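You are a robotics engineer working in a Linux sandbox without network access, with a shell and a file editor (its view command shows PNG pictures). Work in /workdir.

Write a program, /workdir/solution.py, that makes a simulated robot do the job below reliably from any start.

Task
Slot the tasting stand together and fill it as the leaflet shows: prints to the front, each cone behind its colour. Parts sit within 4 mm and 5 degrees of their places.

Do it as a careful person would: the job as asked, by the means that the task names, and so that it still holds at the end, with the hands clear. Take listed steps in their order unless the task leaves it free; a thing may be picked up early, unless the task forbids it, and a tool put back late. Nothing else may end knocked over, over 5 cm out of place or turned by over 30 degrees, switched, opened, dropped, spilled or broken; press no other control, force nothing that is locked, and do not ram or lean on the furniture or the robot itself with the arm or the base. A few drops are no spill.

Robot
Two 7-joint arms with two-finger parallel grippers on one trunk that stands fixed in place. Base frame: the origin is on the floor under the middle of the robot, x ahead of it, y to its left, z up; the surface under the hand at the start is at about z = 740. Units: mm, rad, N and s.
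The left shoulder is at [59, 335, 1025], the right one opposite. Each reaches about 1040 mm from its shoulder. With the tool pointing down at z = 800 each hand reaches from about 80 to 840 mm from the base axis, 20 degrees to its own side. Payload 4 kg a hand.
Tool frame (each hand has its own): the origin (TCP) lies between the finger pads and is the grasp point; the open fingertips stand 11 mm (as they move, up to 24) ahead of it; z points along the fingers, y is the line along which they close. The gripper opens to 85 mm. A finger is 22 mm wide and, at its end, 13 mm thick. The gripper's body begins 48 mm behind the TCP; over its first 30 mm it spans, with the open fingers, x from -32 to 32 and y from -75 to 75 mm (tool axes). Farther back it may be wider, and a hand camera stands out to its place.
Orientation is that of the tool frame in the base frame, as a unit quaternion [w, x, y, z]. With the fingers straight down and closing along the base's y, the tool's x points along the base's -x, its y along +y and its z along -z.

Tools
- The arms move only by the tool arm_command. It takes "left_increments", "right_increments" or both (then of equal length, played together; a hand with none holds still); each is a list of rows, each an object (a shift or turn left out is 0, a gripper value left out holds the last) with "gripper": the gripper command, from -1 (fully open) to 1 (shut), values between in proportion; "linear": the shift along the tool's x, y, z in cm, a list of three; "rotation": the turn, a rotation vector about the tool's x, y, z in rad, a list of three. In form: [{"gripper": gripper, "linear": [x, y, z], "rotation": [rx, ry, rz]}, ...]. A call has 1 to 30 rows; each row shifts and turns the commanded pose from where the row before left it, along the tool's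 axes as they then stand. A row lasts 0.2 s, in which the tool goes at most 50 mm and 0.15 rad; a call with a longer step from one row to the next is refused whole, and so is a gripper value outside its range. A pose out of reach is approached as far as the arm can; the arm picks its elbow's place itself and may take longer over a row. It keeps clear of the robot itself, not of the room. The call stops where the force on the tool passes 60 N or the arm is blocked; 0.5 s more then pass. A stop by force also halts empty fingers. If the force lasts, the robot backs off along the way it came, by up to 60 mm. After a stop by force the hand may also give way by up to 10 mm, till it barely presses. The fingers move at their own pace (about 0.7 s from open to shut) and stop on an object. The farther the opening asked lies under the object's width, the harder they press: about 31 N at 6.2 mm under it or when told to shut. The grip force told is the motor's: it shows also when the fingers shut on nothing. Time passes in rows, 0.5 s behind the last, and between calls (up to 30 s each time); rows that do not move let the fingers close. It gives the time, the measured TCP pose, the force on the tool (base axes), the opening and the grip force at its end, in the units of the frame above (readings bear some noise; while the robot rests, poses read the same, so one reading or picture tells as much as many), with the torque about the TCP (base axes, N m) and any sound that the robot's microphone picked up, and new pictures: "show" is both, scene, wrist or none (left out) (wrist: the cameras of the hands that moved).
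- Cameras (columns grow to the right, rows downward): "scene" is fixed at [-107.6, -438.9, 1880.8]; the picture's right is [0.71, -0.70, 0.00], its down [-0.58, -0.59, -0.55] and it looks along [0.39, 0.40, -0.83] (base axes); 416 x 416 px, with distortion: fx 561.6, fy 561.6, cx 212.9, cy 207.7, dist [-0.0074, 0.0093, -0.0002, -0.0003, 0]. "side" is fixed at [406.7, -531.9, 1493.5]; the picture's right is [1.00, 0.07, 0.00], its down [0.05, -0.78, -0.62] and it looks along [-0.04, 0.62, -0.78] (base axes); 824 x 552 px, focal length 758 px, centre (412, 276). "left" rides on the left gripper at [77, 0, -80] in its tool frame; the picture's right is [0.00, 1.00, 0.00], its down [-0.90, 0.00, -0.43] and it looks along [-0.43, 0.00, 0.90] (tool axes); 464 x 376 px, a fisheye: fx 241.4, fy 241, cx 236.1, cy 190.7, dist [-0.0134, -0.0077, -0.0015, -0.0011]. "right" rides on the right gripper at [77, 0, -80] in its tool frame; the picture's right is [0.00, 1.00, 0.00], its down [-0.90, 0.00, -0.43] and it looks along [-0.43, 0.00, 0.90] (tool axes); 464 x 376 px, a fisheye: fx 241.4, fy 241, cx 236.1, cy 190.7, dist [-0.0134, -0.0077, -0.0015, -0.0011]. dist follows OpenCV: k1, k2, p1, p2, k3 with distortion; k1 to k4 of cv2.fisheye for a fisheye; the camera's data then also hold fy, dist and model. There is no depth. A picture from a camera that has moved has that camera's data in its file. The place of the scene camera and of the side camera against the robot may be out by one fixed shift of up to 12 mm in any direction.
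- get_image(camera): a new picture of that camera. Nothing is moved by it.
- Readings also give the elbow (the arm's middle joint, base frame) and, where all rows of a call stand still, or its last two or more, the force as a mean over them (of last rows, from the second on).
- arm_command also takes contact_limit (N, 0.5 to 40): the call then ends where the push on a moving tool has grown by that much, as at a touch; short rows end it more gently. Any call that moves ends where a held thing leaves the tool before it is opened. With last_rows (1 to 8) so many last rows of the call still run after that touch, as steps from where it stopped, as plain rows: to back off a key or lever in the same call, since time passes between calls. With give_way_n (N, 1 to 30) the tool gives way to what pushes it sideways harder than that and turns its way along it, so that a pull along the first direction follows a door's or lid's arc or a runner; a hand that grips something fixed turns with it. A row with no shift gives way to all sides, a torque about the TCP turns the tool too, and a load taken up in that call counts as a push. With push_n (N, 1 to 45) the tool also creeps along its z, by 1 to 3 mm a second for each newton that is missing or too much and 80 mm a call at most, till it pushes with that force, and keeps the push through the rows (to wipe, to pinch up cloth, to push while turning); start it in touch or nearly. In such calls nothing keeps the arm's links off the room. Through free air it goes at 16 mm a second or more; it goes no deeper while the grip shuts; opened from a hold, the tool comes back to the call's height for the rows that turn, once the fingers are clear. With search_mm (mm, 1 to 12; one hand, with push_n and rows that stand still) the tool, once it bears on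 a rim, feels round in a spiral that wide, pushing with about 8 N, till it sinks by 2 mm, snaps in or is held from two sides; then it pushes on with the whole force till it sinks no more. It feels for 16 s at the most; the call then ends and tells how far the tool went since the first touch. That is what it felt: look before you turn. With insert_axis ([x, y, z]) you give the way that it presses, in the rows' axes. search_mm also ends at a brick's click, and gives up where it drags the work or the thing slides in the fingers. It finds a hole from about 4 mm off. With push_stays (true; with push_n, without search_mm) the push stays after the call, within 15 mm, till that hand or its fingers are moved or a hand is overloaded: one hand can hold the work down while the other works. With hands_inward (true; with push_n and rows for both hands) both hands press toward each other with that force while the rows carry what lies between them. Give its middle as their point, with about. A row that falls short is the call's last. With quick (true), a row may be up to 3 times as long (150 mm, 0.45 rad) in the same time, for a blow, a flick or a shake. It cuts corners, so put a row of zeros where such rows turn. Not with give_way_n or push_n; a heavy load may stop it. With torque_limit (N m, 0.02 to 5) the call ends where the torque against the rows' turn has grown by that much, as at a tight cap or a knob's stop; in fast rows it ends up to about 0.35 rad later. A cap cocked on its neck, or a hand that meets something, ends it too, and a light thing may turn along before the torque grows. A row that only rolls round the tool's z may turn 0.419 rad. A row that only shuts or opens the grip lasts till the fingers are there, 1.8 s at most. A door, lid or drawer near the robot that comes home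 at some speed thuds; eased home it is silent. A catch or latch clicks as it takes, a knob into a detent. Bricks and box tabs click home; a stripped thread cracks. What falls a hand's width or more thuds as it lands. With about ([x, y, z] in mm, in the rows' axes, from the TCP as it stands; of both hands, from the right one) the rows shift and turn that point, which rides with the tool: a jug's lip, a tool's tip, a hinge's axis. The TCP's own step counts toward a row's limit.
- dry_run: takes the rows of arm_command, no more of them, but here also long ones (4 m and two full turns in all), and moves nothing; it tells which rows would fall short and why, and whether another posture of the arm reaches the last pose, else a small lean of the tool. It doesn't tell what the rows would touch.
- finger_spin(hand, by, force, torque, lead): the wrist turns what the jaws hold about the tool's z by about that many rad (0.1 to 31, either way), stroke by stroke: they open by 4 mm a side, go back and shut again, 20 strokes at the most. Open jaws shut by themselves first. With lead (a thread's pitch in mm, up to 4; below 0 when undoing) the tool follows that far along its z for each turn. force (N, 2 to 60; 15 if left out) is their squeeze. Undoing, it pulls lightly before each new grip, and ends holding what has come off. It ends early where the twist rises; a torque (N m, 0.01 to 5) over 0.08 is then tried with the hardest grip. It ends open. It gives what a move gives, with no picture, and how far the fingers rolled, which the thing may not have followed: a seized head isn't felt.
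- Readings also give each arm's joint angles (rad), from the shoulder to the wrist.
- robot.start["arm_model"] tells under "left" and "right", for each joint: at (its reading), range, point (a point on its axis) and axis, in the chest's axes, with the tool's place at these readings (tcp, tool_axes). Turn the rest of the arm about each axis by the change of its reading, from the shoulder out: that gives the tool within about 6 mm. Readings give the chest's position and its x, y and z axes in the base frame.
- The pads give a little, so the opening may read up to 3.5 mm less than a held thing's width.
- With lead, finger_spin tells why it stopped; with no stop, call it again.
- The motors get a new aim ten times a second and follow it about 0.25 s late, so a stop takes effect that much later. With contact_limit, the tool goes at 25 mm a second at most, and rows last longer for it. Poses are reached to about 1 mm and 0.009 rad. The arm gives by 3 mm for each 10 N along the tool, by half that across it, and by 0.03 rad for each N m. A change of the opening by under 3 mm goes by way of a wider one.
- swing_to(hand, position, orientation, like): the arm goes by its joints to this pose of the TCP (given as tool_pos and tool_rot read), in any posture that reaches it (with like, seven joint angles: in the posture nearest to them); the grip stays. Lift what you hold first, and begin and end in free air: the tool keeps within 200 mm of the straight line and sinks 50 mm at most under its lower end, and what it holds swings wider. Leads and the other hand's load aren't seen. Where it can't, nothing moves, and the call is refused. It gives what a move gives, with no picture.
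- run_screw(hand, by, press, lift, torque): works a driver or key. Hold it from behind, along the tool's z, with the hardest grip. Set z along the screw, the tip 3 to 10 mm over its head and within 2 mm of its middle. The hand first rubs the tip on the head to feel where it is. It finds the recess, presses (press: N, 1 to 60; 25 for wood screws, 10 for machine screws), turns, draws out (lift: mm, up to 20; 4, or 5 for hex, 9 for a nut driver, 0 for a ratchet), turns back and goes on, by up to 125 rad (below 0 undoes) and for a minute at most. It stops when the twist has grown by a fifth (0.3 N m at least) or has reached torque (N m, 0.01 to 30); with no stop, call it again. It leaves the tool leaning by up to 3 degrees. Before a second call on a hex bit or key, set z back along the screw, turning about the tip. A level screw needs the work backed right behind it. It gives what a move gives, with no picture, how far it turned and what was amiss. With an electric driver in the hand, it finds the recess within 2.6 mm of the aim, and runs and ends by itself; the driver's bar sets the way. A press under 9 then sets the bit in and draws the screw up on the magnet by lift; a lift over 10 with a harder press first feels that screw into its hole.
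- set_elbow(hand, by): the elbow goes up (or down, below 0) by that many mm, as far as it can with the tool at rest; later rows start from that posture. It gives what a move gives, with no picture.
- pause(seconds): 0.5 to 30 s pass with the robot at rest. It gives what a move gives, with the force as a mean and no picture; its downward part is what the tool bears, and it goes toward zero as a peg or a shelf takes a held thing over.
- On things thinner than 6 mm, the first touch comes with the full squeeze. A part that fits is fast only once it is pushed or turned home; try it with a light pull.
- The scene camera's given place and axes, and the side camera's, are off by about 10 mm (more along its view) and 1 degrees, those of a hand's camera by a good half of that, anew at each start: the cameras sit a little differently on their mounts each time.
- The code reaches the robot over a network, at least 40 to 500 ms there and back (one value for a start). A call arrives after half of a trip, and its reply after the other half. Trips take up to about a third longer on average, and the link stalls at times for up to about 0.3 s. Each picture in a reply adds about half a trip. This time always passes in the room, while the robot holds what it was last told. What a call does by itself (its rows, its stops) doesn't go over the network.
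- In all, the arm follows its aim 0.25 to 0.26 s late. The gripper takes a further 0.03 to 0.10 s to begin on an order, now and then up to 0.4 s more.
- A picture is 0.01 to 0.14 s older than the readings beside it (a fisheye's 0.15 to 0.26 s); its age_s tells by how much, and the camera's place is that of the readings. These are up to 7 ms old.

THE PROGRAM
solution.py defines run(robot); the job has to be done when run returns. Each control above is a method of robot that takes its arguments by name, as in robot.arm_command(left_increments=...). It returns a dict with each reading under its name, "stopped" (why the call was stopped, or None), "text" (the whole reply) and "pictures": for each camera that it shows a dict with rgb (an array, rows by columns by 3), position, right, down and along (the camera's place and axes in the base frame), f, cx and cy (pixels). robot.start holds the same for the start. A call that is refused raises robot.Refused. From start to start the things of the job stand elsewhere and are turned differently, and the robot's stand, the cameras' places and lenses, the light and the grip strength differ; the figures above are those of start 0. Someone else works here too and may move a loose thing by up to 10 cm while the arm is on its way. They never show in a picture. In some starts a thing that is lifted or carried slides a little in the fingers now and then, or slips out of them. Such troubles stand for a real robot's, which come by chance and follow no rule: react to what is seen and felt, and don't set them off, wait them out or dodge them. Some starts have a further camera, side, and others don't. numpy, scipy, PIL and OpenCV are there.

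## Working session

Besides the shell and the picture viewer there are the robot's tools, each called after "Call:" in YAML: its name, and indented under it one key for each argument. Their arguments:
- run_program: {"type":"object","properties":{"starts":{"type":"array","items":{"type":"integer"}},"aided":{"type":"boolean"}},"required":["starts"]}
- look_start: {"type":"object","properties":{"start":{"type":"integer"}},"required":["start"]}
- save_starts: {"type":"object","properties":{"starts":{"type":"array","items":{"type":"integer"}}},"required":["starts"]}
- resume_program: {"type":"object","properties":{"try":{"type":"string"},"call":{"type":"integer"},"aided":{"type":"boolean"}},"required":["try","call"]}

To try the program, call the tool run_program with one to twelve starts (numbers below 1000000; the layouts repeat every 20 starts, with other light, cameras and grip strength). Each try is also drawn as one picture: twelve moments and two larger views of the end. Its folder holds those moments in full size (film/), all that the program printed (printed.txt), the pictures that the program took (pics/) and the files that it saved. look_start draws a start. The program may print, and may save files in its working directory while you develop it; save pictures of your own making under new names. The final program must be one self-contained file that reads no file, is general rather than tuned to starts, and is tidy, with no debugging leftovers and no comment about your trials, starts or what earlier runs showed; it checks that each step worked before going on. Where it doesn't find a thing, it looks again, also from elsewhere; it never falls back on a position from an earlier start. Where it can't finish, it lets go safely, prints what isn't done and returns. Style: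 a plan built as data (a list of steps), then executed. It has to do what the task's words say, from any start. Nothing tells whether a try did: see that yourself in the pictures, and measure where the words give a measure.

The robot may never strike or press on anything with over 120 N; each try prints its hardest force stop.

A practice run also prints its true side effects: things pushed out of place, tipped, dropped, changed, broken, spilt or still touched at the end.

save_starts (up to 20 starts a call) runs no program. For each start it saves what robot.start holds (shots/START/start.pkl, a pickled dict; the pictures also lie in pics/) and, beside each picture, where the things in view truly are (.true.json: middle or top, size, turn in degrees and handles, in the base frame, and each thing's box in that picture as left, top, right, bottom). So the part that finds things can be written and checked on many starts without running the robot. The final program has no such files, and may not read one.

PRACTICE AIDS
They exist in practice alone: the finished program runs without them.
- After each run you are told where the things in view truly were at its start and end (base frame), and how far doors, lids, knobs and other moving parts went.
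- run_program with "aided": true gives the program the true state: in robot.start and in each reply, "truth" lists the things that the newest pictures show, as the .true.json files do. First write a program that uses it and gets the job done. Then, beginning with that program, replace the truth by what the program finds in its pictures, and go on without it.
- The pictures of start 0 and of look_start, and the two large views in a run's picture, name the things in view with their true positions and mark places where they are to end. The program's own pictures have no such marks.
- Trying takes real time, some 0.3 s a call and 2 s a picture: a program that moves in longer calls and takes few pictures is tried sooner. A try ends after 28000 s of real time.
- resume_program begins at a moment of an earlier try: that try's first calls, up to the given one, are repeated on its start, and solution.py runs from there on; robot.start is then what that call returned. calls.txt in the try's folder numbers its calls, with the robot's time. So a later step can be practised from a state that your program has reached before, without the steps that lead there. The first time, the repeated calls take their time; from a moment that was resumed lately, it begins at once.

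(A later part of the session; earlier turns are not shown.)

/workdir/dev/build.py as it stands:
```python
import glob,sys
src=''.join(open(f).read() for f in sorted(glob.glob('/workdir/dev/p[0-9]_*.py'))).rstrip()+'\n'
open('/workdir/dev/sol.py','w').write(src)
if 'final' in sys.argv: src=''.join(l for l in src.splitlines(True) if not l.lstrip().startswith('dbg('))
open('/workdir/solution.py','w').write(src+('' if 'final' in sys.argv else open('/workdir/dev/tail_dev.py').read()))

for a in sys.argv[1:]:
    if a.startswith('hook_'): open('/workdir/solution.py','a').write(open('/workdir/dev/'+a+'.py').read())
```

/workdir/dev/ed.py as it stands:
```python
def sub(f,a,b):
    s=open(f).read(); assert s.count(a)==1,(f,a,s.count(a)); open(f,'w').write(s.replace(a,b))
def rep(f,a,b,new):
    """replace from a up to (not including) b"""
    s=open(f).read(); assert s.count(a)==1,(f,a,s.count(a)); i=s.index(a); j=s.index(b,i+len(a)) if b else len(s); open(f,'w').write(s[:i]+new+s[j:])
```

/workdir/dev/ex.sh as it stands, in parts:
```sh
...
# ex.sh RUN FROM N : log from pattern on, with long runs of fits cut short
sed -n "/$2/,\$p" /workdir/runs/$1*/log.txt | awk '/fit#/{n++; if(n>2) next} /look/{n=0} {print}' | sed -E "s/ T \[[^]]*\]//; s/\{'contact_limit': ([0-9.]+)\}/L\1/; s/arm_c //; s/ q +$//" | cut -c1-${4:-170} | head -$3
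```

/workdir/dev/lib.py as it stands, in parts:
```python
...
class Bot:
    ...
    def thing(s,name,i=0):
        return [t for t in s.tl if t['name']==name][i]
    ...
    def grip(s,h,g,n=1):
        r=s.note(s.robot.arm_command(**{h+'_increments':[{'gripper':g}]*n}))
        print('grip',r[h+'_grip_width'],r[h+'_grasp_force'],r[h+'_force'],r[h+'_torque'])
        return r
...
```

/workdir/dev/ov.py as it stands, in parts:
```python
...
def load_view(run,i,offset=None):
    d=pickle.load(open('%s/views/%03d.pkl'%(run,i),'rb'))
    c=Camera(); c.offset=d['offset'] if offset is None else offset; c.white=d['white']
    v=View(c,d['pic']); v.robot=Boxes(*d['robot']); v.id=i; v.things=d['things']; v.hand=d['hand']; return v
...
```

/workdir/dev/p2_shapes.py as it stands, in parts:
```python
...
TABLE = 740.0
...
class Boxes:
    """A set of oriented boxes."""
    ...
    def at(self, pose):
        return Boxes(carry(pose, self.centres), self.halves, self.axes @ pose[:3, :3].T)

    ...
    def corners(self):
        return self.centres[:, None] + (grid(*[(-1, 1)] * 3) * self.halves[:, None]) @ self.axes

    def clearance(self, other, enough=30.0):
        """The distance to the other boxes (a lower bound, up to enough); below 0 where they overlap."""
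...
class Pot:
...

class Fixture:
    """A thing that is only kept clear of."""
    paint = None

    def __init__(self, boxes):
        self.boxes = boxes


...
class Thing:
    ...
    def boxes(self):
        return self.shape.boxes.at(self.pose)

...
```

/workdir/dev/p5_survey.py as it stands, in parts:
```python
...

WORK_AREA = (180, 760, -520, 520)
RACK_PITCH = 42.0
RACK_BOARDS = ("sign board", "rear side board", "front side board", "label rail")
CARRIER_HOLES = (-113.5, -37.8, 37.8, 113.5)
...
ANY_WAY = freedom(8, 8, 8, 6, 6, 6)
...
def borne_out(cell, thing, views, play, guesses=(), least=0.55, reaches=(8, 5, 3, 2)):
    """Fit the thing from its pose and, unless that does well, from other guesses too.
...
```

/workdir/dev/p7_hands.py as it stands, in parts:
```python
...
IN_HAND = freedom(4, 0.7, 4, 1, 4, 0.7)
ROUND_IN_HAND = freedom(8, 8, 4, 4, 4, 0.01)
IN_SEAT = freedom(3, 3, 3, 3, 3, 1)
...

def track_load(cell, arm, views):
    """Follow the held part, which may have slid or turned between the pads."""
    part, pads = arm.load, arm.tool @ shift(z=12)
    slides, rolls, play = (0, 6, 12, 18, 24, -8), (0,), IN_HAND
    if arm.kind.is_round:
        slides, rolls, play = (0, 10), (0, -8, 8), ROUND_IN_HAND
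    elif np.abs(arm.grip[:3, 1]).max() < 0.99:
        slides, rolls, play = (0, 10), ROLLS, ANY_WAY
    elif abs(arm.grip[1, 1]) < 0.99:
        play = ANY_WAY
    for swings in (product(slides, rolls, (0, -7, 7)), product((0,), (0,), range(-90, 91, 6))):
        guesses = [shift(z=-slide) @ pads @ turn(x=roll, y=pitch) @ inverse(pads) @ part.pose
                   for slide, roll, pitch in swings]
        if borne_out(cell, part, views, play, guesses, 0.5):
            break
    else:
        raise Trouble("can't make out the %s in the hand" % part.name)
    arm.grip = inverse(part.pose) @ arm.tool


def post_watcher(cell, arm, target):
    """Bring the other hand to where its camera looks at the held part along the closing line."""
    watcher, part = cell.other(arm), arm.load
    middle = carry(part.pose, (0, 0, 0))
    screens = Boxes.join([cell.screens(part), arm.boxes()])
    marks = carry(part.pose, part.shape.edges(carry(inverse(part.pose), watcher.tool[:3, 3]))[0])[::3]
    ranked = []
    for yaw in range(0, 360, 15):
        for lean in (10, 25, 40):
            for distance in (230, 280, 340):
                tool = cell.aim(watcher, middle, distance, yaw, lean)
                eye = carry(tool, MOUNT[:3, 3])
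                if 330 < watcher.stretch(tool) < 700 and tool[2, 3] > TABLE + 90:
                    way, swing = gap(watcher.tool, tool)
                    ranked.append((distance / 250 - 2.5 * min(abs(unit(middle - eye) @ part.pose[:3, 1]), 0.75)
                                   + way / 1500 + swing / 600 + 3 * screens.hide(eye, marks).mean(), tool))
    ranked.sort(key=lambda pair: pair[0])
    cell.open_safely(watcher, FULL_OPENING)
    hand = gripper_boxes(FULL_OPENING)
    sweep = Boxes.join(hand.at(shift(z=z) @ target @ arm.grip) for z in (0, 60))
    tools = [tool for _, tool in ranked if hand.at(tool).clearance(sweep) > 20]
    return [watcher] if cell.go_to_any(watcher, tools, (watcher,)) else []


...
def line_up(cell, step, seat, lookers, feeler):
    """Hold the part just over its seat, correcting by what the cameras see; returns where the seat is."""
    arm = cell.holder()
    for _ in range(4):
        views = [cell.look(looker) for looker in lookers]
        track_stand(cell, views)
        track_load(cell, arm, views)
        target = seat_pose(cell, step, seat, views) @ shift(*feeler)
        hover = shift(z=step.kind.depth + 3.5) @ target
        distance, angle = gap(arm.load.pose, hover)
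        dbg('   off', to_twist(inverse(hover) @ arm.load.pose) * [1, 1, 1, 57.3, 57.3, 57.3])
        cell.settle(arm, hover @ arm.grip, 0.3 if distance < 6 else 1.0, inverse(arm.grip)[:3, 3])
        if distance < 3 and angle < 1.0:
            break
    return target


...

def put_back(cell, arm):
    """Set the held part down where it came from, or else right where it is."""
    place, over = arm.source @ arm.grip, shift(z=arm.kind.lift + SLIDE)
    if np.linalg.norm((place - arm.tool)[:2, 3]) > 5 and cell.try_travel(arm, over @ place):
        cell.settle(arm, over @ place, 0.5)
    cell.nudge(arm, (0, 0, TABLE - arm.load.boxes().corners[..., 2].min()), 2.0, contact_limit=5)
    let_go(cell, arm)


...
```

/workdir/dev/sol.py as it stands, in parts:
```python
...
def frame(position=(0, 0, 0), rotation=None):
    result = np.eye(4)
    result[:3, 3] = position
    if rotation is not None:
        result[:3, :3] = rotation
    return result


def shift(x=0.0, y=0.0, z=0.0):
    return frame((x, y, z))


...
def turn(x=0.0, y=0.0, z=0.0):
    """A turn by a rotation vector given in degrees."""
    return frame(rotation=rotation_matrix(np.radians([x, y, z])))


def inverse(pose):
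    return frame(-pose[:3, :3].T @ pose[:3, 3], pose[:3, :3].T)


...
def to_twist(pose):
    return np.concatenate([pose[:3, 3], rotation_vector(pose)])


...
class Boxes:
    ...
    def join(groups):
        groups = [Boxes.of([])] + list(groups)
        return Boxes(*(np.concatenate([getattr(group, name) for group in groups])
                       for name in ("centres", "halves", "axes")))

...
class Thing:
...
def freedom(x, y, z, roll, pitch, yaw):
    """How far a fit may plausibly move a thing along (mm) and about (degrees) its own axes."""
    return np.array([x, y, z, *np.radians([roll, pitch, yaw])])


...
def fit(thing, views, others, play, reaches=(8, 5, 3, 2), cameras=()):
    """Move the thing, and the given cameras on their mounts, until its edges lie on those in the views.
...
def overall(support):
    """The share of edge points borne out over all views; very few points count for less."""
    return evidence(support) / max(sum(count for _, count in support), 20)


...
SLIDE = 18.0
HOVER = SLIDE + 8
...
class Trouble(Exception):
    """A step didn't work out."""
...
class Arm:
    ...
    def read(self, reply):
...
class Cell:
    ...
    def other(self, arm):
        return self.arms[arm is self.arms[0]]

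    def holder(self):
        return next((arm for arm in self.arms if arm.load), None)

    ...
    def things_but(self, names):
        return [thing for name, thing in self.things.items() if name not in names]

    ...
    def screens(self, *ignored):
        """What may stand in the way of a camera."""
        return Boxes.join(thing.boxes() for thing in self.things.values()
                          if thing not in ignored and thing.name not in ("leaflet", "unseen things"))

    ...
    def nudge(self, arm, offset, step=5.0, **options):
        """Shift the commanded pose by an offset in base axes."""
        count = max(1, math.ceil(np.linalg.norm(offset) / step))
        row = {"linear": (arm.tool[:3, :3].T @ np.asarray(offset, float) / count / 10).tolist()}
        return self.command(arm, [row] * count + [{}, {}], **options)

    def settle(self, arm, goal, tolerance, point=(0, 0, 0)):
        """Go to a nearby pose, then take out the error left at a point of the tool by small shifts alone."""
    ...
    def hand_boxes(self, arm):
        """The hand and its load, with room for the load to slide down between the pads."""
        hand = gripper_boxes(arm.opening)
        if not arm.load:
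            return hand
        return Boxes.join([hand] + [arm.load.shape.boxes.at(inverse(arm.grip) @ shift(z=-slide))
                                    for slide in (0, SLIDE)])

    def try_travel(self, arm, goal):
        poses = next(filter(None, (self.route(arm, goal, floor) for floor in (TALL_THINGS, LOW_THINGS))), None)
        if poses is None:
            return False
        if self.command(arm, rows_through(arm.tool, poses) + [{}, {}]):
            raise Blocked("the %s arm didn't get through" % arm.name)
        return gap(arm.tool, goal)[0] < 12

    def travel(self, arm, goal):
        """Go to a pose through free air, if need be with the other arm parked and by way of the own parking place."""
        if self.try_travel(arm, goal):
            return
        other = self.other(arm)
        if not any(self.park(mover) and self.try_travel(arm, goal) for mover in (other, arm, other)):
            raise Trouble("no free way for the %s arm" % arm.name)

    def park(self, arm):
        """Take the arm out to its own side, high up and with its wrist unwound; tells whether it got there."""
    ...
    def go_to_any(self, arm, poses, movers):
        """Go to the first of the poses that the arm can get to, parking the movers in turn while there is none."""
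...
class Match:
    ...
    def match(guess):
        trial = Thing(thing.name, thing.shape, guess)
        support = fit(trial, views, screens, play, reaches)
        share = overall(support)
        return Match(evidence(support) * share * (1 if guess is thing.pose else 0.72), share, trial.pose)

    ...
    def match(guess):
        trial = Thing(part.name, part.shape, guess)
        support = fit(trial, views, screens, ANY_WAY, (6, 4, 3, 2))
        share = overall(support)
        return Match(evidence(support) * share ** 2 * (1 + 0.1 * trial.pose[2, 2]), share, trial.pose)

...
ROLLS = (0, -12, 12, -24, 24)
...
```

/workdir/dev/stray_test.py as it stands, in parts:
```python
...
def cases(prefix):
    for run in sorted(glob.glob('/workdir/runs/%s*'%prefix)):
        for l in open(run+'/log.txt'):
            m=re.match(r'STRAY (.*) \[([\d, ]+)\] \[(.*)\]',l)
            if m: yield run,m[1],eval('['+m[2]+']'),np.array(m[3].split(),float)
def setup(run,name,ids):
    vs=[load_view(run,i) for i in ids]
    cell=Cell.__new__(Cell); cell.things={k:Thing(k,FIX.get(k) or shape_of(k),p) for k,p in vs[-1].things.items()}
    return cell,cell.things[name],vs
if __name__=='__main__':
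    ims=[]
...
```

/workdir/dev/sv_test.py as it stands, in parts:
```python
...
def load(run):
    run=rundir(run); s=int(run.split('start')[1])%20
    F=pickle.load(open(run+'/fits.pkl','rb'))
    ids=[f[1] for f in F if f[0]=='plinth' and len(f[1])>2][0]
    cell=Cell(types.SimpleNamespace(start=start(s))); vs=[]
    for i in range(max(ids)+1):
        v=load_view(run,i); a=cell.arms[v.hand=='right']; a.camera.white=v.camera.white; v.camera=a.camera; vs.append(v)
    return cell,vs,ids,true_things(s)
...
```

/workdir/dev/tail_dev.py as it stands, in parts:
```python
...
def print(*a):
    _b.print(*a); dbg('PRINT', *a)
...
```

View /workdir/v.png

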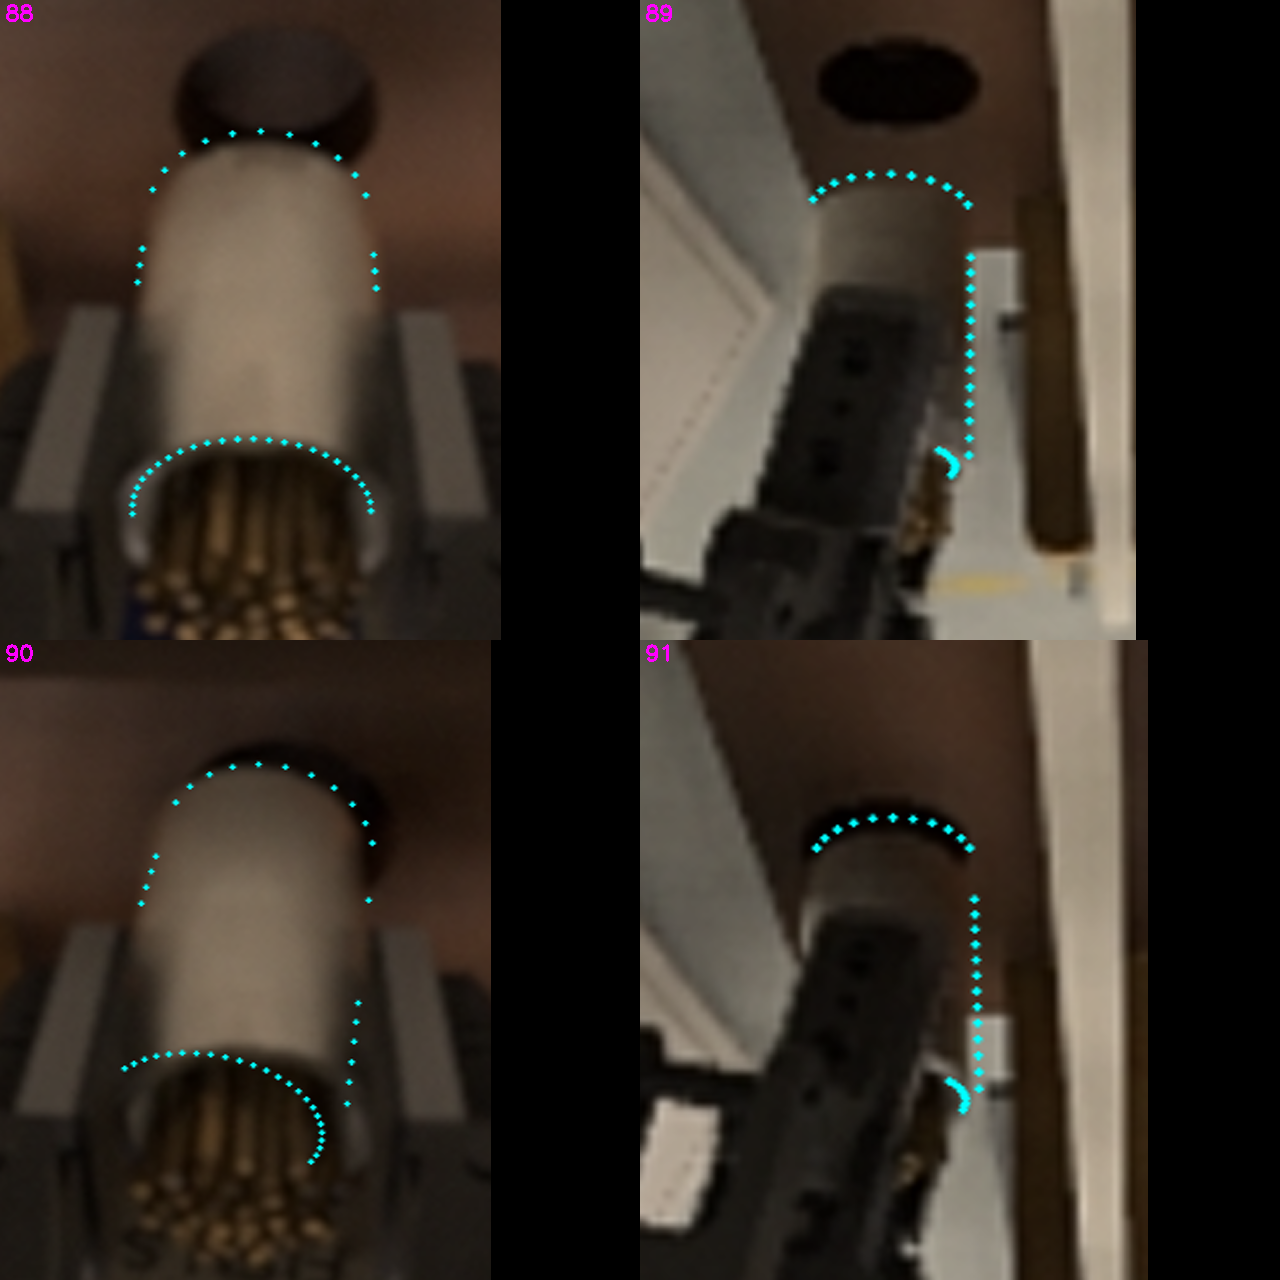

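```bash
cd /workdir; ls shots | head -30; python3 - <<'E'
import json,glob,collections
D=collections.defaultdict(list)
for s in sorted(glob.glob('shots/*')):
    seen={}
    for f in glob.glob(s+'/pics/*.true.json'):
        j=json.load(open(f))
        th=j if isinstance(j,list) else j.get('things',j)
        for t in th:
            seen[t['name']]=t
    for k,t in seen.items(): D[k].append(t)
for k,v in D.items():
    p=[t.get('middle') or t.get('top') for t in v]
    import numpy as np
    p=np.array(p); print(k,len(v),p.min(0).round(),p.max(0).round(), 'min|y|',np.abs(p[:,1]).min().round(), v[0].get('size'))
E
```

```text
0
1
10
11
12
13
14
15
16
17
18
19
2
3
4
5
6
7
8
9Traceback (most recent call last):
  File "<stdin>", line 14, in <module>
    return umr_minimum(a, axis, None, out, keepdims, initial, where)
TypeError: '<=' not supported between instances of 'NoneType' and 'NoneType'
```

```bash
cd /workdir; ls runs/025_start58 runs/025_start58/film | head -40; cd dev; export OMP_NUM_THREADS=1; python3 - <<'E'
import cv2,glob,numpy as np
ims=[]
for s in (0,3,7,11,14,18):
    f=glob.glob('/workdir/shots/%d/pics/*scene.png'%s)
    if f: ims.append(cv2.imread(f[0]))
S=np.vstack([np.hstack(ims[:3]),np.hstack(ims[3:6])]); cv2.imwrite('/workdir/v.png',S)
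E
```

```text
runs/025_start58:
calls.txt
film
film.png
fits.pkl
log.txt
pics
printed.txt
solution.py
views

runs/025_start58/film:
00_0s.png
01_45s.png
02_75s.png
03_157s.png
04_199s.png
05_288s.png
06_363s.png
07_506s.png
08_635s.png
09_873s.png
10_1022s.png
11_1154s.png
```

View /workdir/v.png

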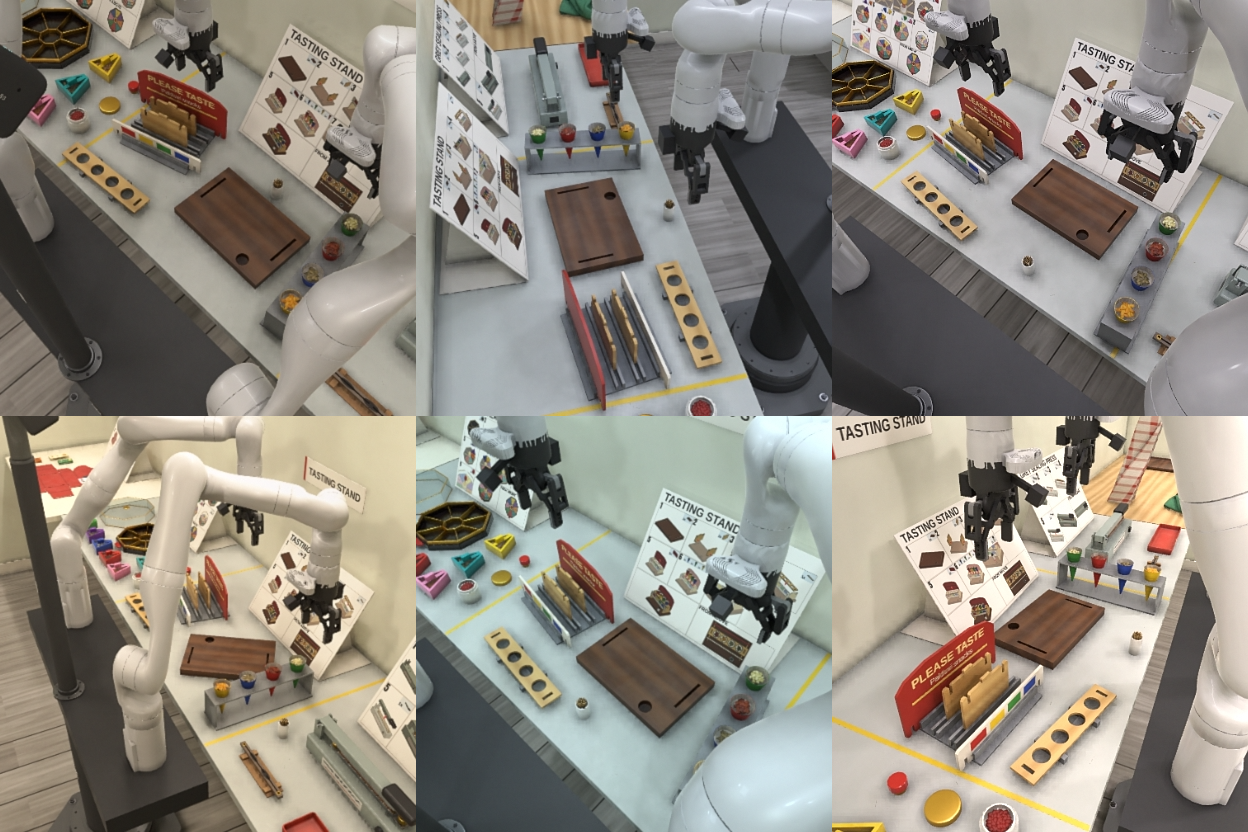

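```bash
cd /workdir; python3 - <<'E'
import glob,re,numpy as np,collections
big=[];N=collections.defaultdict(list)
for f in sorted(glob.glob('runs/02[0-5]*/log.txt')+glob.glob('runs/01[4-9]*/log.txt')):
    step=None;first=True
    for l in open(f):
        if l.startswith('STEP'): step=l[5:].strip()
        m=re.match(r'   off \[(.*)\]',l)
        if m:
            v=np.array(m[1].split(),float); a=np.linalg.norm(v[3:5])
            k='cone' if step.endswith('cone') else 'side' if 'side' in step else step
            N[k].append(v)
            if a>7: big.append((f.split('/')[1],step,v.round(1).tolist()))
for b in big: print(b)
for k,v in N.items():
    v=np.array(v); print(k,len(v),'p50',np.percentile(np.abs(v),50,axis=0).round(1),'p95',np.percentile(np.abs(v),95,axis=0).round(1))
E
```

```text
('022_start41', 'toothpick pot', [1.2, 5.3, 21.3, 6.6, -2.3, -2.3])
('022_start41', 'toothpick pot', [1.1, 5.7, 0.1, 7.1, -0.8, -2.1])
('022_start45', 'red cone', [0.8, 11.7, 3.0, 7.2, -0.8, -2.1])
('025_start57', 'toothpick pot', [2.6, -2.3, -1.3, -3.8, -7.4, -2.2])
('025_start57', 'toothpick pot', [2.7, 1.6, 3.0, 1.2, -7.1, 0.1])
('025_start58', 'toothpick pot', [-32.2, 4.3, 34.4, 2.9, 90.8, -10.6])
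side 296 p50 [0.6 0.5 1.3 0.2 0.2 0.2] p95 [ 2.6  2.3 23.7  0.5  0.6  0.5]
label rail 122 p50 [0.7 0.5 5.3 0.2 0.2 0.2] p95 [ 2.6  2.2 24.7  0.7  0.5  0.4]
cone shelf 124 p50 [0.6 0.5 1.6 0.2 0.2 0.1] p95 [ 2.7  1.7 24.3  0.7  0.5  0.4]
sign board 131 p50 [0.6 0.7 1.3 0.2 0.1 0.2] p95 [ 3.3  2.5 24.9  0.6  0.5  0.5]
cone 490 p50 [0.6 0.6 2.1 0.2 0.2 0.2] p95 [ 2.7  3.1 24.8  1.   0.9  0.4]
toothpick pot 196 p50 [0.7 0.6 0.9 0.2 0.4 0.1] p95 [ 2.6  3.1 24.6  0.8  3.8  0.5]
```

```bash
cd /workdir/dev; export OMP_NUM_THREADS=1; cat > t3.py <<'E'
from stray_test import *
def potcases(prefixes):
    for p in prefixes:
        for run in sorted(glob.glob('/workdir/runs/%s*'%p)):
            L=open(run+'/log.txt').read()
            if 'STEP toothpick pot' not in L: continue
            L=L[L.index('STEP toothpick pot'):]
            L=L[:min([L.index(k) for k in ('SEATED','TROUBLE','short') if k in L]+[len(L)])]
            ids=[]
            for m in re.finditer(r'fit#\d+ plinth \[([\d, ]+)\]',L):
                i=eval('['+m[1]+']')
                if i not in ids: ids.append(i)
            if ids: yield run,ids
if __name__=='__main__':
    R=[]
    for run,idl in potcases(['022','025']):
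        v0=load_view(run,idl[0][0]); rel=inverse(v0.given)@v0.things['toothpick pot']
        out=[]
        for ids in idl[:2]:
            cell,part,vs=setup(run,'toothpick pot',ids); p0=vs[0].given@rel
            for play in (freedom(8,8,4,4,4,0.01),freedom(4,0.7,4,1,4,0.7),freedom(2,0.5,4,0.5,1,0.01)):
                t=Thing(part.name,part.shape,p0); s=fit(t,vs,cell.screens(part),play,(8,5,3,2))
                d=to_twist(inverse(p0)@t.pose)*[1,1,1,57.3,57.3,57.3]; out.append([overall(s),*d[:5]])
        print(run[-8:],' | '.join('%.2f %4.1f %4.1f %4.1f %4.1f %4.1f'%tuple(o) for o in (out[1],out[2],out[-1])),flush=True)
        R+=[out[:3],out[-3:]]
    R=np.array(R); print(R.mean(0)); print(R.std(0))
E
python3 t3.py
```

```text
_start40 0.71  0.4  0.2  1.4 -0.1 -1.9 | 0.57 -0.5  0.1  0.8 -0.1 -0.4 | 0.58 -0.2  0.0  0.4 -0.1 -0.2
_start41 0.55  0.4 -0.1 -0.5  0.2 -0.8 | 0.55  0.1 -0.1 -0.9  0.1 -0.2 | 0.56 -0.2 -0.1 -0.1  0.0 -0.2
_start42 0.72 -0.0 -0.0  0.9 -0.1  0.0 | 0.72 -0.0  0.0  0.9 -0.0  0.0 | 0.55  0.3  0.0 -0.1 -0.0  0.0
_start43 0.90  0.5  0.0 -0.8 -0.0 -0.3 | 0.89  0.4  0.0 -0.8 -0.0 -0.1 | 0.78  0.2  0.0 -0.6 -0.0 -0.1
_start44 0.74  2.1  0.3 -0.1 -0.1 -3.6 | 0.59 -0.3  0.1 -1.0 -0.1 -0.4 | 0.71 -0.7  0.0 -0.8 -0.1 -0.3
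_start45 0.79  0.3  0.3  0.5 -0.2 -1.0 | 0.74 -0.2  0.2  0.0 -0.2 -0.3 | 0.75 -0.3  0.2  0.2 -0.1 -0.2
_start46 0.76  1.4  0.4  0.6 -0.3 -1.5 | 0.66  0.8  0.1  0.6 -0.1 -0.3 | 0.74  0.0  0.1  0.4 -0.1  0.0
_start47 0.78  0.4 -0.2 -0.6  0.1 -0.3 | 0.79  0.3 -0.1 -0.7  0.1 -0.1 | 0.74 -0.1 -0.1  0.0  0.1 -0.0
_start48 0.75 -0.1  0.2 -0.5 -0.3 -0.0 | 0.65 -0.2  0.1 -0.4 -0.1 -0.0 | 0.67  0.1  0.0 -0.0  0.0 -0.0
_start49 0.76 -0.2  0.3  1.1 -0.3 -0.1 | 0.81 -0.1  0.2  0.8 -0.1 -0.0 | 0.74 -0.3  0.2  0.8 -0.0  0.0
_start50 0.70  1.8  0.4 -0.1 -0.1 -2.9 | 0.65 -0.9  0.1 -0.4 -0.1 -0.1 | 0.67 -0.7  0.0 -0.5 -0.1 -0.2
_start51 0.78  1.3 -0.4  0.5 -0.1 -2.7 | 0.73  0.9 -0.1  0.1 -0.0 -0.2 | 0.67 -0.4 -0.0 -0.2  0.0 -0.2
_start20 0.77  1.9 -0.0  0.8 -0.1 -4.0 | 0.46  0.5 -0.0 -1.3  0.0 -0.1 | 0.53 -0.0  0.0 -1.0 -0.0 -0.1
rt300011 0.87  0.8 -0.0 -1.4 -0.0 -1.5 | 0.85  0.7 -0.0 -2.0  0.1 -0.3 | 0.75 -0.0 -0.1 -1.9 -0.0 -0.1
_start48 0.79  0.2  0.1  0.3 -0.3 -0.6 | 0.79 -0.1  0.1  0.3 -0.1 -0.2 | 0.66 -0.1  0.0  0.0 -0.0 -0.1
start482 0.85 -0.3  0.4  2.1 -0.3 -0.4 | 0.83 -0.5  0.3  1.9 -0.2 -0.1 | 0.75  0.0  0.2 -0.1 -0.1  0.1
_start52 0.84  0.1  0.2  0.0 -0.1 -0.0 | 0.85  0.1  0.1  0.1 -0.1 -0.0 | 0.85  0.1  0.1 -0.2 -0.1  0.0
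_start53 0.65  0.1  0.3  1.1 -0.3 -0.4 | 0.49 -0.0  0.1  0.9 -0.1 -0.1 | 0.49  0.4  0.1  1.1 -0.0 -0.0
_start54 0.61  0.0  0.5 -0.4 -0.6 -0.1 | 0.43  0.1  0.2 -0.5 -0.2  0.1 | 0.63  0.0  0.1 -1.2 -0.1  0.1
_start55 0.51  0.9  0.0 -1.0  0.0  0.3 | 0.45  0.9  0.0 -1.1  0.0  0.1 | 0.48  0.6 -0.1 -1.3  0.0  0.1
_start56 0.77 -0.3  0.3  0.4 -0.2  0.3 | 0.78 -0.1  0.2  0.4 -0.1  0.1 | 0.72 -0.3  0.3  1.6 -0.2 -0.1
_start57 0.60  1.4  0.1  1.2  0.0 -4.5 | 0.36 -0.2  0.1 -1.1 -0.0 -0.0 | 0.53 -0.4  0.0 -0.9 -0.0 -0.1
_start58 0.48 -0.6  0.1  0.1 -0.0 -1.2 | 0.48 -1.0  0.1 -0.5 -0.0 -0.1 | 0.38  0.9  0.0 -2.4 -0.0  0.1
_start59 0.72  1.9 -0.1 -0.4  0.3 -3.2 | 0.56 -0.7 -0.1 -0.9  0.1 -0.3 | 0.49 -0.5 -0.0 -1.3  0.1 -0.1
[[ 0.71  0.56  0.18 -0.02 -0.15 -1.  ]
 [ 0.69  0.4   0.11 -0.02 -0.11 -0.88]
 [ 0.65 -0.03  0.06 -0.26 -0.04 -0.09]]
[[0.11 0.86 0.5  0.98 0.38 1.12]
 [0.12 0.68 0.19 0.89 0.17 1.19]
 [0.14 0.44 0.11 0.89 0.07 0.13]]
```

```bash
cd /workdir; for r in 022_start44 025_start20 025_start57 025_start59 022_start50 025_start48 025_start52; do echo == $r; sed -n '/STEP toothpick pot/,/STEP inspect/p' runs/$r/log.txt | grep -E "choice|off \[|short|SEATED|search_mm|L5|contact_limit': 5" | sed -E "s/ q \[[^]]*\]//; s/\{'contact_limit': ([0-9.]+)\}/L\1/; s/arm_c //" | cut -c1-150; done
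```

```text
== 022_start44
   choice right 3.2 [ 0.26  0.   -0.97] 56
#311 792s r 15 L5 [327.2, -133.3, 787.8] F [0.7, 1.1, -0.4] T [0.04, -0.02, 0.01] w 40.6 0.1 
   off [ 2.4   1.81 21.74  0.25 -3.76  0.3 ]
   off [-0.15 -0.5   1.22  0.03 -0.28  0.09]
#325 823s r 18 L5 [425.5, -134.5, 797.0] F [0.9, -0.7, 1.2] T [-0.02, -0.05, 0.01] w 27.5 37.9 stopped in row 15 (right hand): touch
   short 1.3 [0.7  0.62]
   SEATED toothpick pot True [-0.36 -1.27  0.63  0.67  0.32  0.  ]
== 025_start20
   choice left 2.5 [ 0.26  0.   -0.97] 56
#309 798s l 15 L5 [532.6, -3.9, 787.9] F [-0.1, -0.2, -1.1] T [0.0, 0.03, -0.03] w 40.3 0.0 
   off [ 0.8   1.4  22.84 -0.1  -3.83 -0.09]
   off [ 0.45 -0.78  1.12  0.3  -0.37 -0.08]
#327 842s l 19 L5 [331.6, -78.1, 796.9] F [-0.3, 0.9, -0.2] T [0.02, 0.0, -0.02] w 27.6 32.3 stopped in row 16 (left hand): touch
   short 2.2 [ 0.03 -0.19]
   SEATED toothpick pot True [ 0.55 -1.41  0.69  0.92 -0.88 -0.  ]
== 025_start57
   choice left 2.5 [ 0.26  0.   -0.97] 56
#302 820s l 15 L5 [325.5, 71.7, 787.8] F [-0.4, 0.1, 0.3] T [-0.03, 0.01, 0.03] w 40.1 0.0 
   off [-1.25 -0.03 23.45  0.69  6.17  0.  ]
   off [ 2.64 -2.27 -1.3  -3.81 -7.36 -2.21]
   off [-3.53  0.55 -3.    0.8   5.03 -0.35]
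   off [ 2.71  1.62  3.    1.23 -7.09  0.09]
#329 878s l 18 L5 [392.3, -80.2, 796.9] F [0.4, 0.3, 0.2] T [-0.01, -0.05, -0.02] w 28.0 32.9 stopped in row 14 (left hand): touch
   short 1.6 [-0.48 -0.36]
   SEATED toothpick pot True [ 0.26 -1.72  1.75  1.23 -0.69 -0.  ]
== 025_start59
   choice right 4.5 [ 0.26  0.   -0.97] 56
#322 900s r 15 L5 [654.4, -196.9, 787.5] F [-0.4, 0.4, 0.5] T [0.01, -0.03, 0.02] w 39.4 0.0 
   off [ 1.5   1.09 25.08  0.58 -3.35 -0.02]
   off [ 0.35  0.5   0.54 -0.37  0.2  -0.09]
#338 942s r 18 L5 [470.1, -90.3, 795.9] F [1.0, 0.7, 0.4] T [0.01, -0.03, 0.02] w 27.4 31.9 stopped in row 16 (right hand): touch
   short 0.3 [ 0.24 -0.41]
   SEATED toothpick pot True [ 0.15 -1.38  0.12  0.5  -0.03 -0.  ]
== 022_start50
   choice right 3.8 [ 0.26  0.   -0.97] 56
#330 807s r 15 L5 [352.1, -168.5, 786.3] F [0.2, -0.6, 0.0] T [-0.02, 0.03, 0.03] w 40.1 0.2 
   off [ 1.92  3.21 22.51 -0.05 -2.65 -0.06]
   off [-1.85 -0.46  1.18 -0.27 -0.52 -0.46]
#346 846s r 18 L5 [458.6, -188.3, 796.7] F [-0.3, 0.4, 0.2] T [-0.02, 0.0, -0.02] w 27.6 29.0 stopped in row 16 (right hand): touch
   short 1.5 [-0.41  0.15]
   SEATED toothpick pot True [-0.21 -1.17 -0.26  0.5   0.03  0.  ]
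== 025_start48
   choice right 5.3 [-0.26  0.   -0.97] 56
#310 881s r 15 L5 [453.5, -323.4, 786.7] F [-0.3, 0.1, -0.2] T [0.0, -0.02, 0.04] w 39.4 0.1 
   off [ 3.02 -1.66 21.85 -0.6  -0.11  0.28]
   off [-5.32 -1.11  0.11 -0.73  5.83  0.42]
   off [ 1.13  0.45  0.09 -0.09 -0.37 -0.39]
#332 941s r 18 L5 [331.4, -106.8, 810.6] F [-0.5, -0.5, 1.0] T [-0.03, 0.02, -0.01] w 27.6 33.9 stopped in row 6 (right hand): touch
#333 948s r 3 {'push_n': 8, 'search_mm': 4} [333.9, -105.8, 796.3] F [0.1, -0.9, 1.3] T [0.02, -0.02, -0.02] w 27.6 33.9 q  the right tool went since 
   short 0.2 [-2.76  0.05]
   SEATED toothpick pot True [ 0.53 -1.45 -1.76  1.09  0.43  0.  ]
== 025_start52
   choice right 3.7 [-0.26  0.   -0.97] 56
#304 814s r 15 L5 [382.5, -96.9, 787.0] F [0.5, -1.5, 0.5] T [-0.02, 0.03, 0.0] w 40.0 0.0 
   off [ 0.83  1.54 23.46  0.35 -0.23 -0.17]
   off [ 0.4   0.7  -0.33  0.07  0.26 -0.12]
#316 837s r 19 L5 [454.1, -182.5, 809.8] F [0.2, -0.2, -0.2] T [-0.02, 0.0, 0.01] w 28.3 29.4 stopped in row 6 (right hand): touch
#317 856s r 3 {'push_n': 8, 'search_mm': 4} [454.9, -182.4, 795.7] F [-1.7, 3.0, 6.4] T [0.03, 0.01, -0.01] w 28.3 29.0 q  the right tool went since t
   short 0.5 [-0.06 -0.29]
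   SEATED toothpick pot True [-0.04 -0.12 -0.41  0.91  0.64  0.  ]
```

```bash
cd /workdir/dev; export OMP_NUM_THREADS=1; python3 - <<'E'
from ed import *
f='p7_hands.py'
rep(f,'def track_load(','def post_watcher','''def track_load(cell, arm, views):
    """Follow the held part, which may have slid or turned between the pads; a wide swing has to show clearly.

    The small pot, which is felt into its pocket anyway, keeps its grip where it is too dim to make out.
    """
    part, pads = arm.load, arm.tool @ shift(z=12)
    slides, rolls, pitches, play = (0, 6, 12, 18, 24, -8), (0,), (0, -7, 7), IN_HAND
    if part.shape is POT:
        slides, pitches = (0, 10), (0,)
    elif arm.kind.is_round:
        slides, rolls, play = (0, 10), (0, -8, 8), CONE_IN_HAND
    elif np.abs(arm.grip[:3, 1]).max() < 0.99:
        slides, rolls, play = (0, 10), ROLLS, ANY_WAY
    elif abs(arm.grip[1, 1]) < 0.99:
        play = ANY_WAY

    def shows(swings, least):
        guesses = [shift(z=-slide) @ pads @ turn(x=roll, y=pitch) @ inverse(pads) @ part.pose
                   for slide, roll, pitch in swings]
        return borne_out(cell, part, views, play, guesses, least)

    if shows(product(slides, rolls, pitches), 0.47) or shows(product([0], [0], range(-90, 91, 6)), 0.62):
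        arm.grip = inverse(part.pose) @ arm.tool
    elif part.shape is not POT:
        raise Trouble("can't make out the %s in the hand" % part.name)


''')
sub(f,'ROUND_IN_HAND = ','CONE_IN_HAND = ')
sub(f,'''        cell.settle(arm, hover @ arm.grip, 0.3 if distance < 6 else 1.0, inverse(arm.grip)[:3, 3])
''','''        if angle > 15:
            cell.travel(arm, shift(z=HOVER) @ hover @ arm.grip)
        else:
            cell.settle(arm, hover @ arm.grip, 0.3 if distance < 6 else 1.0, inverse(arm.grip)[:3, 3])
''')
rep(f,'def put_back(','    cell.nudge(arm, (0, 0, TABLE - arm.load','''def bare_spots(cell, arm):
    """Poses of the hand, leaning as it does now, with its load just over the bare table; the roomiest first."""
    things = Boxes.join(thing.boxes() for thing in cell.things_but([arm.load.name]))
    hand, load = cell.hand_boxes(arm), arm.load.shape.boxes.at(inverse(arm.grip))
    leaning = frame(rotation=arm.tool[:3, :3])
    height = TABLE + 20 - hand.at(leaning).corners[..., 2].min()
    poses = [shift(x, y, height) @ turn(z=yaw) @ leaning
             for x, y, yaw in product(range(260, 561, 50), range(-300, 301, 50), range(0, 360, 45))]
    return sorted((pose for pose in poses if load.at(pose).corners[..., 0].min() > NEAR_EDGE),
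                  key=lambda pose: -hand.at(pose).clearance(things, 80))


def put_back(cell, arm):
    """Set the held part down where it came from, or else on the bare table."""
    place, over = arm.source @ arm.grip, shift(z=arm.kind.lift + SLIDE)
    if np.linalg.norm((place - arm.tool)[:2, 3]) > 5:
        spots = bare_spots(cell, arm)
        if cell.try_travel(arm, over @ place) or cell.park(cell.other(arm)) and cell.try_travel(arm, over @ place):
            cell.settle(arm, over @ place, 0.5)
        else:
            cell.go_to_any(arm, spots, (arm,))
''')
sub(f,'''        spots = bare_spots(cell, arm)
''','')
sub(f,'cell.go_to_any(arm, spots, (arm,))','cell.go_to_any(arm, bare_spots(cell, arm), (arm,))')
sub('p5_survey.py','WORK_AREA = (180, 760, -520, 520)\n','WORK_AREA = (180, 760, -520, 520)\nNEAR_EDGE = 230.0\n')
sub('p5_survey.py','Pot()','POT')
sub('p2_shapes.py','''

class Fixture:''','''POT = Pot()


class Fixture:''')
E
grep -n "POT = Pot" -B4 -A4 p2_shapes.py; grep -n "Pot()" p*.py; cat hook_drop.py hook_some.py hook_cfg.py | head -80
```

```text
271-              + [(x - 10, x + 10, -16.5, 16.5, 0, THICK) for x in (-53, 0, 53)]
272-              + both_sides([(96, 111.3, -16.5, 16.5, 0, THICK), (118.7, 131, -16.5, 16.5, 0, THICK)]),
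273-              holes=[circle(x, 0, 16.5) for x in HOLES]
274-              + [rectangle(x - 3.7, x + 3.7, -12.5, 12.5) for x in (-SLOT_X, SLOT_X)])
275:POT = Pot()
276-
277-
278-class Fixture:
279-    """A thing that is only kept clear of."""
p2_shapes.py:275:POT = Pot()
pot_test.py:11:        sc,p=search(vs,POT_MARKS,area,[0],others,3.0); pot=Thing('toothpick pot',Pot(),p); sup=fit(pot,vs,others,UPRIGHT,(5,3,2))
pot_test2.py:11:        sc,p=search(vs,POT_MARKS,WORK_AREA,[0],others,4.0); pot=Thing('x%d'%k,Pot(),p); sup=fit(pot,vs,others,UPRIGHT,(5,3,2)); cell.things[pot.name]=pot

# ==== practice only: let a carried part fall, as a stand-in for a slip
import random as _random
_RNG = _random.Random()
_DROPS = {}
_command = Cell.command
def _command2(self, arm, rows, **options):
    if arm.load and _DROPS.get(arm.load.name) and not options and len(rows) > 6 and 'linear' in rows[0]:
        want, pose = _DROPS[arm.load.name], arm.tool
        for k, row in enumerate(rows):
            if 'linear' in row: pose = pose @ from_twist(np.r_[np.array(row['linear']) * 10, row['rotation']])
            if np.linalg.norm((pose @ inverse(arm.grip) - arm.source)[:3, 3]) > want or k == len(rows) - 3:
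                break
        del _DROPS[arm.load.name]
        dbg('DROP', arm.load.name, want, (pose @ inverse(arm.grip) - arm.source)[:3, 3])
        rows = [dict(r) for r in rows[:min(k + 2, 28)]]
        rows[min(k, len(rows) - 1)]['gripper'] = gripper_value(arm.kind.width + 14)
        rows += [{}, {'gripper': 1}]
        _command(self, arm, rows); raise Blocked('no drop')
    return _command(self, arm, rows, **options)
Cell.command = _command2
_make_plan = make_plan
def make_plan(cell, colours):
    plan = _make_plan(cell, colours); _RNG.seed(repr(cell.robot.start['right_tool_pos']) + SALT)
    for group in GROUPS:
        _DROPS[plan[_RNG.choice(group)].part] = _RNG.uniform(110, 240)
    dbg('DROPS', _DROPS)
    return plan
SALT = 'a'; GROUPS = [(0, 1), (2,), (3,), (5, 6, 7, 8), (9,)]
```

```bash
cd /workdir/dev; export OMP_NUM_THREADS=1; python3 - <<'E'
from ed import *
f='p7_hands.py'
rep(f,'def put_back(','    cell.nudge(arm, (0, 0, TABLE - arm.load','''def put_back(cell, arm):
    """Set the held part down where it came from, or else on the bare table."""
    over = shift(z=arm.kind.lift + SLIDE) @ arm.source @ arm.grip
    if np.linalg.norm((over - arm.tool)[:2, 3]) > 5:
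        spots = bare_spots(cell, arm)
        if any(cell.park(mover) and cell.try_travel(arm, over) for mover in (cell.other(arm), arm)):
            cell.settle(arm, over, 0.5)
        else:
            cell.go_to_any(arm, spots, ())
''')
E
cat > hook_bare.py <<'E'

# ==== practice only: make a put_down fail twice, with the source out of reach for some parts
_FAILS = {'toothpick pot': [2, True], 'label rail': [2, False], 'rear side board': [2, True], 'green cone': [2, False], 'cone shelf': [2, False]}
_put_down = put_down
def put_down(cell, step, seat):
    f = _FAILS.get(step.part)
    if f and f[0]:
        f[0] -= 1; arm = cell.holder()
        cell.travel(arm, shift(z=step.kind.depth + HOVER) @ cell.things['plinth'].pose @ seat @ arm.grip)
        if f[1]: arm.source = shift(2000) @ arm.source
        raise Trouble('hook')
    return _put_down(cell, step, seat)
E
python3 build.py hook_bare
```

```text
(no output)
```

Call:
run_program:
  starts: [58,57,44]

```text
start 58: the program ran to its end; ended at 1580 s after 539 calls; force stops 0; side effects: none; picture: runs/026_start58/film.png
truly, at the start (base frame, mm): stand plinth middle [458.0, 31.0, 752.0], turned 81.0 degrees; side board middle [456.0, 350.0, 795.0], turned -98.0 degrees; side board middle [498.0, 344.0, 795.0], turned -98.0 degrees; label rail middle [415.0, 356.0, 771.0], turned -98.0 degrees; sign board middle [540.0, 338.0, 813.0], turned -98.0 degrees; cone shelf middle [296.0, 331.0, 757.0], turned -105.0 degrees; red sample cone middle [411.0, -200.0, 806.0], turned -94.0 degrees; yellow sample cone middle [259.0, -189.0, 806.0], turned -94.0 degrees; green sample cone middle [486.0, -205.0, 806.0], turned -94.0 degrees; blue sample cone middle [335.0, -195.0, 806.0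], turned -94.0 degrees; toothpick pot middle [240.0, 34.0, 769.0], turned 78.0 degrees; cone carrier middle [373.0, -197.0, 782.0], turned -94.0 degrees; board rest middle [477.0, 347.0, 752.0], turned -98.0 degrees; shelf rest middle [296.0, 331.0, 747.0], turned -105.0 degrees; leaflet middle [694.0, -3.0, 873.0], turned -90.0 degrees; burnt heating bar middle [286.0, -395.0, 756.0], turned -90.0 degrees
truly, at the end (base frame, mm): stand plinth middle [458.0, 30.0, 752.0], turned 82.0 degrees; side board middle [423.0, -81.0, 798.0], turned -8.0 degrees; side board middle [456.0, 146.0, 798.0], turned 172.0 degrees; label rail middle [489.0, 26.0, 824.0], turned 82.0 degrees; sign board middle [390.0, 40.0, 866.0], turned 82.0 degrees; cone shelf middle [439.0, 33.0, 842.0], turned 82.0 degrees; red sample cone middle [428.0, -46.0, 826.0], turned 67.0 degrees; yellow sample cone middle [436.0, 7.0, 826.0], turned -99.0 degrees; green sample cone middle [443.0, 59.0, 826.0], turned -99.0 degrees; blue sample cone middle [451.0, 112.0, 826.0], turned -115.0 degrees; toothpick pot middle [533.0, 90.0, 777.0], turned 175.0 degrees; press arm middle [466.0, -545.0, 827.0], turned -90.0 degrees; seed jar middle [321.0, 550.0, 763.0], turned -90.0 degrees; teal snack pot middle [393.0, 659.0, 765.0], turned -94.0 degrees; red scrap tray middle [289.0, -675.0, 751.0], turned -90.0 degrees; cloth cover middle [466.0, -560.0, 798.0], turned -90.0 degrees
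The stand is built and filled.

start 57: the program ran to its end; ended at 1547 s after 495 calls; force stops 0; side effects: none; picture: runs/026_start57/film.png
truly, at the start (base frame, mm): stand plinth middle [458.0, -7.0, 752.0], turned -89.0 degrees; side board middle [418.0, 290.0, 795.0], turned -93.0 degrees; side board middle [460.0, 288.0, 795.0], turned -93.0 degrees; label rail middle [376.0, 293.0, 771.0], turned -93.0 degrees; sign board middle [502.0, 286.0, 813.0], turned -93.0 degrees; cone shelf middle [260.0, 257.0, 757.0], turned -97.0 degrees; red sample cone middle [412.0, -252.0, 806.0], turned -107.0 degrees; yellow sample cone middle [266.0, -208.0, 806.0], turned -107.0 degrees; green sample cone middle [484.0, -275.0, 806.0], turned -107.0 degrees; blue sample cone middle [339.0, -230.0, 806.0], turned -107.0 degrees; toothpick pot middle [328.0, 75.0, 769.0], turned -49.0 degrees; cone carrier middle [375.0, -241.0, 782.0], turned -107.0 degrees; leaflet middle [676.0, -28.0, 873.0], turned -89.0 degrees; board rest middle [439.0, 289.0, 752.0], turned -93.0 degrees; thumb nut middle [466.0, -494.0, 803.0], turned -90.0 degrees; shelf rest middle [260.0, 257.0, 747.0], turned -97.0 degrees
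truly, at the end (base frame, mm): stand plinth middle [458.0, -7.0, 752.0], turned -89.0 degrees; side board middle [479.0, -122.0, 798.0], turned -179.0 degrees; side board middle [474.0, 108.0, 798.0], turned 1.0 degrees; label rail middle [426.0, -8.0, 824.0], turned -89.0 degrees; sign board middle [527.0, -6.0, 866.0], turned -89.0 degrees; cone shelf middle [477.0, -6.0, 842.0], turned -89.0 degrees; red sample cone middle [475.0, 73.0, 826.0], turned -89.0 degrees; yellow sample cone middle [476.0, 20.0, 826.0], turned -104.0 degrees; green sample cone middle [477.0, -33.0, 826.0], turned -88.0 degrees; blue sample cone middle [479.0, -86.0, 826.0], turned -14.0 degrees; toothpick pot middle [395.0, -78.0, 777.0], turned 57.0 degrees; press arm middle [466.0, -595.0, 827.0], turned -90.0 degrees; pink snack pot middle [280.0, 610.0, 765.0], turned -88.0 degrees; red snack pot middle [280.0, 722.0, 765.0], turned -87.0 degrees; cloth cover middle [466.0, -610.0, 798.0], turned -90.0 degrees; teal snack pot middle [393.0, 609.0, 765.0], turned -94.0 degrees
The stand is built and filled.

start 44: the program ran to its end; ended at 1502 s after 502 calls; force stops 0; side effects: none; picture: runs/026_start44/film.png
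truly, at the start (base frame, mm): stand plinth middle [502.0, -74.0, 752.0], turned -98.0 degrees; side board middle [482.0, 262.0, 795.0], turned -92.0 degrees; side board middle [524.0, 261.0, 795.0], turned -92.0 degrees; label rail middle [440.0, 263.0, 771.0], turned -92.0 degrees; sign board middle [566.0, 259.0, 813.0], turned -92.0 degrees; cone shelf middle [321.0, 263.0, 757.0], turned -81.0 degrees; red sample cone middle [467.0, -315.0, 806.0], turned -93.0 degrees; yellow sample cone middle [316.0, -308.0, 806.0], turned -93.0 degrees; green sample cone middle [543.0, -318.0, 806.0], turned -93.0 degrees; blue sample cone middle [392.0, -312.0, 806.0], turned -93.0 degrees; toothpick pot middle [323.0, -132.0, 769.0], turned 104.0 degrees; board rest middle [503.0, 261.0, 752.0], turned -92.0 degrees; cone carrier middle [430.0, -313.0, 782.0], turned -93.0 degrees; shelf rest middle [321.0, 263.0, 747.0], turned -81.0 degrees; leaflet middle [742.0, -43.0, 873.0], turned -88.0 degrees; cover knob middle [556.0, 450.0, 753.0], turned 90.0 degrees
truly, at the end (base frame, mm): stand plinth middle [502.0, -74.0, 752.0], turned -98.0 degrees; side board middle [505.0, -191.0, 798.0], turned 173.0 degrees; side board middle [535.0, 37.0, 798.0], turned 173.0 degrees; label rail middle [470.0, -70.0, 824.0], turned -98.0 degrees; sign board middle [570.0, -83.0, 866.0], turned -98.0 degrees; cone shelf middle [520.0, -76.0, 842.0], turned -97.0 degrees; red sample cone middle [530.0, 3.0, 826.0], turned -98.0 degrees; yellow sample cone middle [523.0, -49.0, 826.0], turned 40.0 degrees; green sample cone middle [517.0, -103.0, 826.0], turned -98.0 degrees; blue sample cone middle [510.0, -155.0, 826.0], turned 7.0 degrees; toothpick pot middle [428.0, -136.0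, 777.0], turned -54.0 degrees; red snack pot middle [330.0, 673.0, 765.0], turned -87.0 degrees; pink snack pot middle [330.0, 560.0, 765.0], turned -88.0 degrees; press arm middle [516.0, -645.0, 827.0], turned -90.0 degrees; blue snack pot middle [330.0, 784.0, 765.0], turned -94.0 degrees; burnt heating bar middle [336.0, -495.0, 756.0], turned -90.0 degrees
The stand is built and filled.
```

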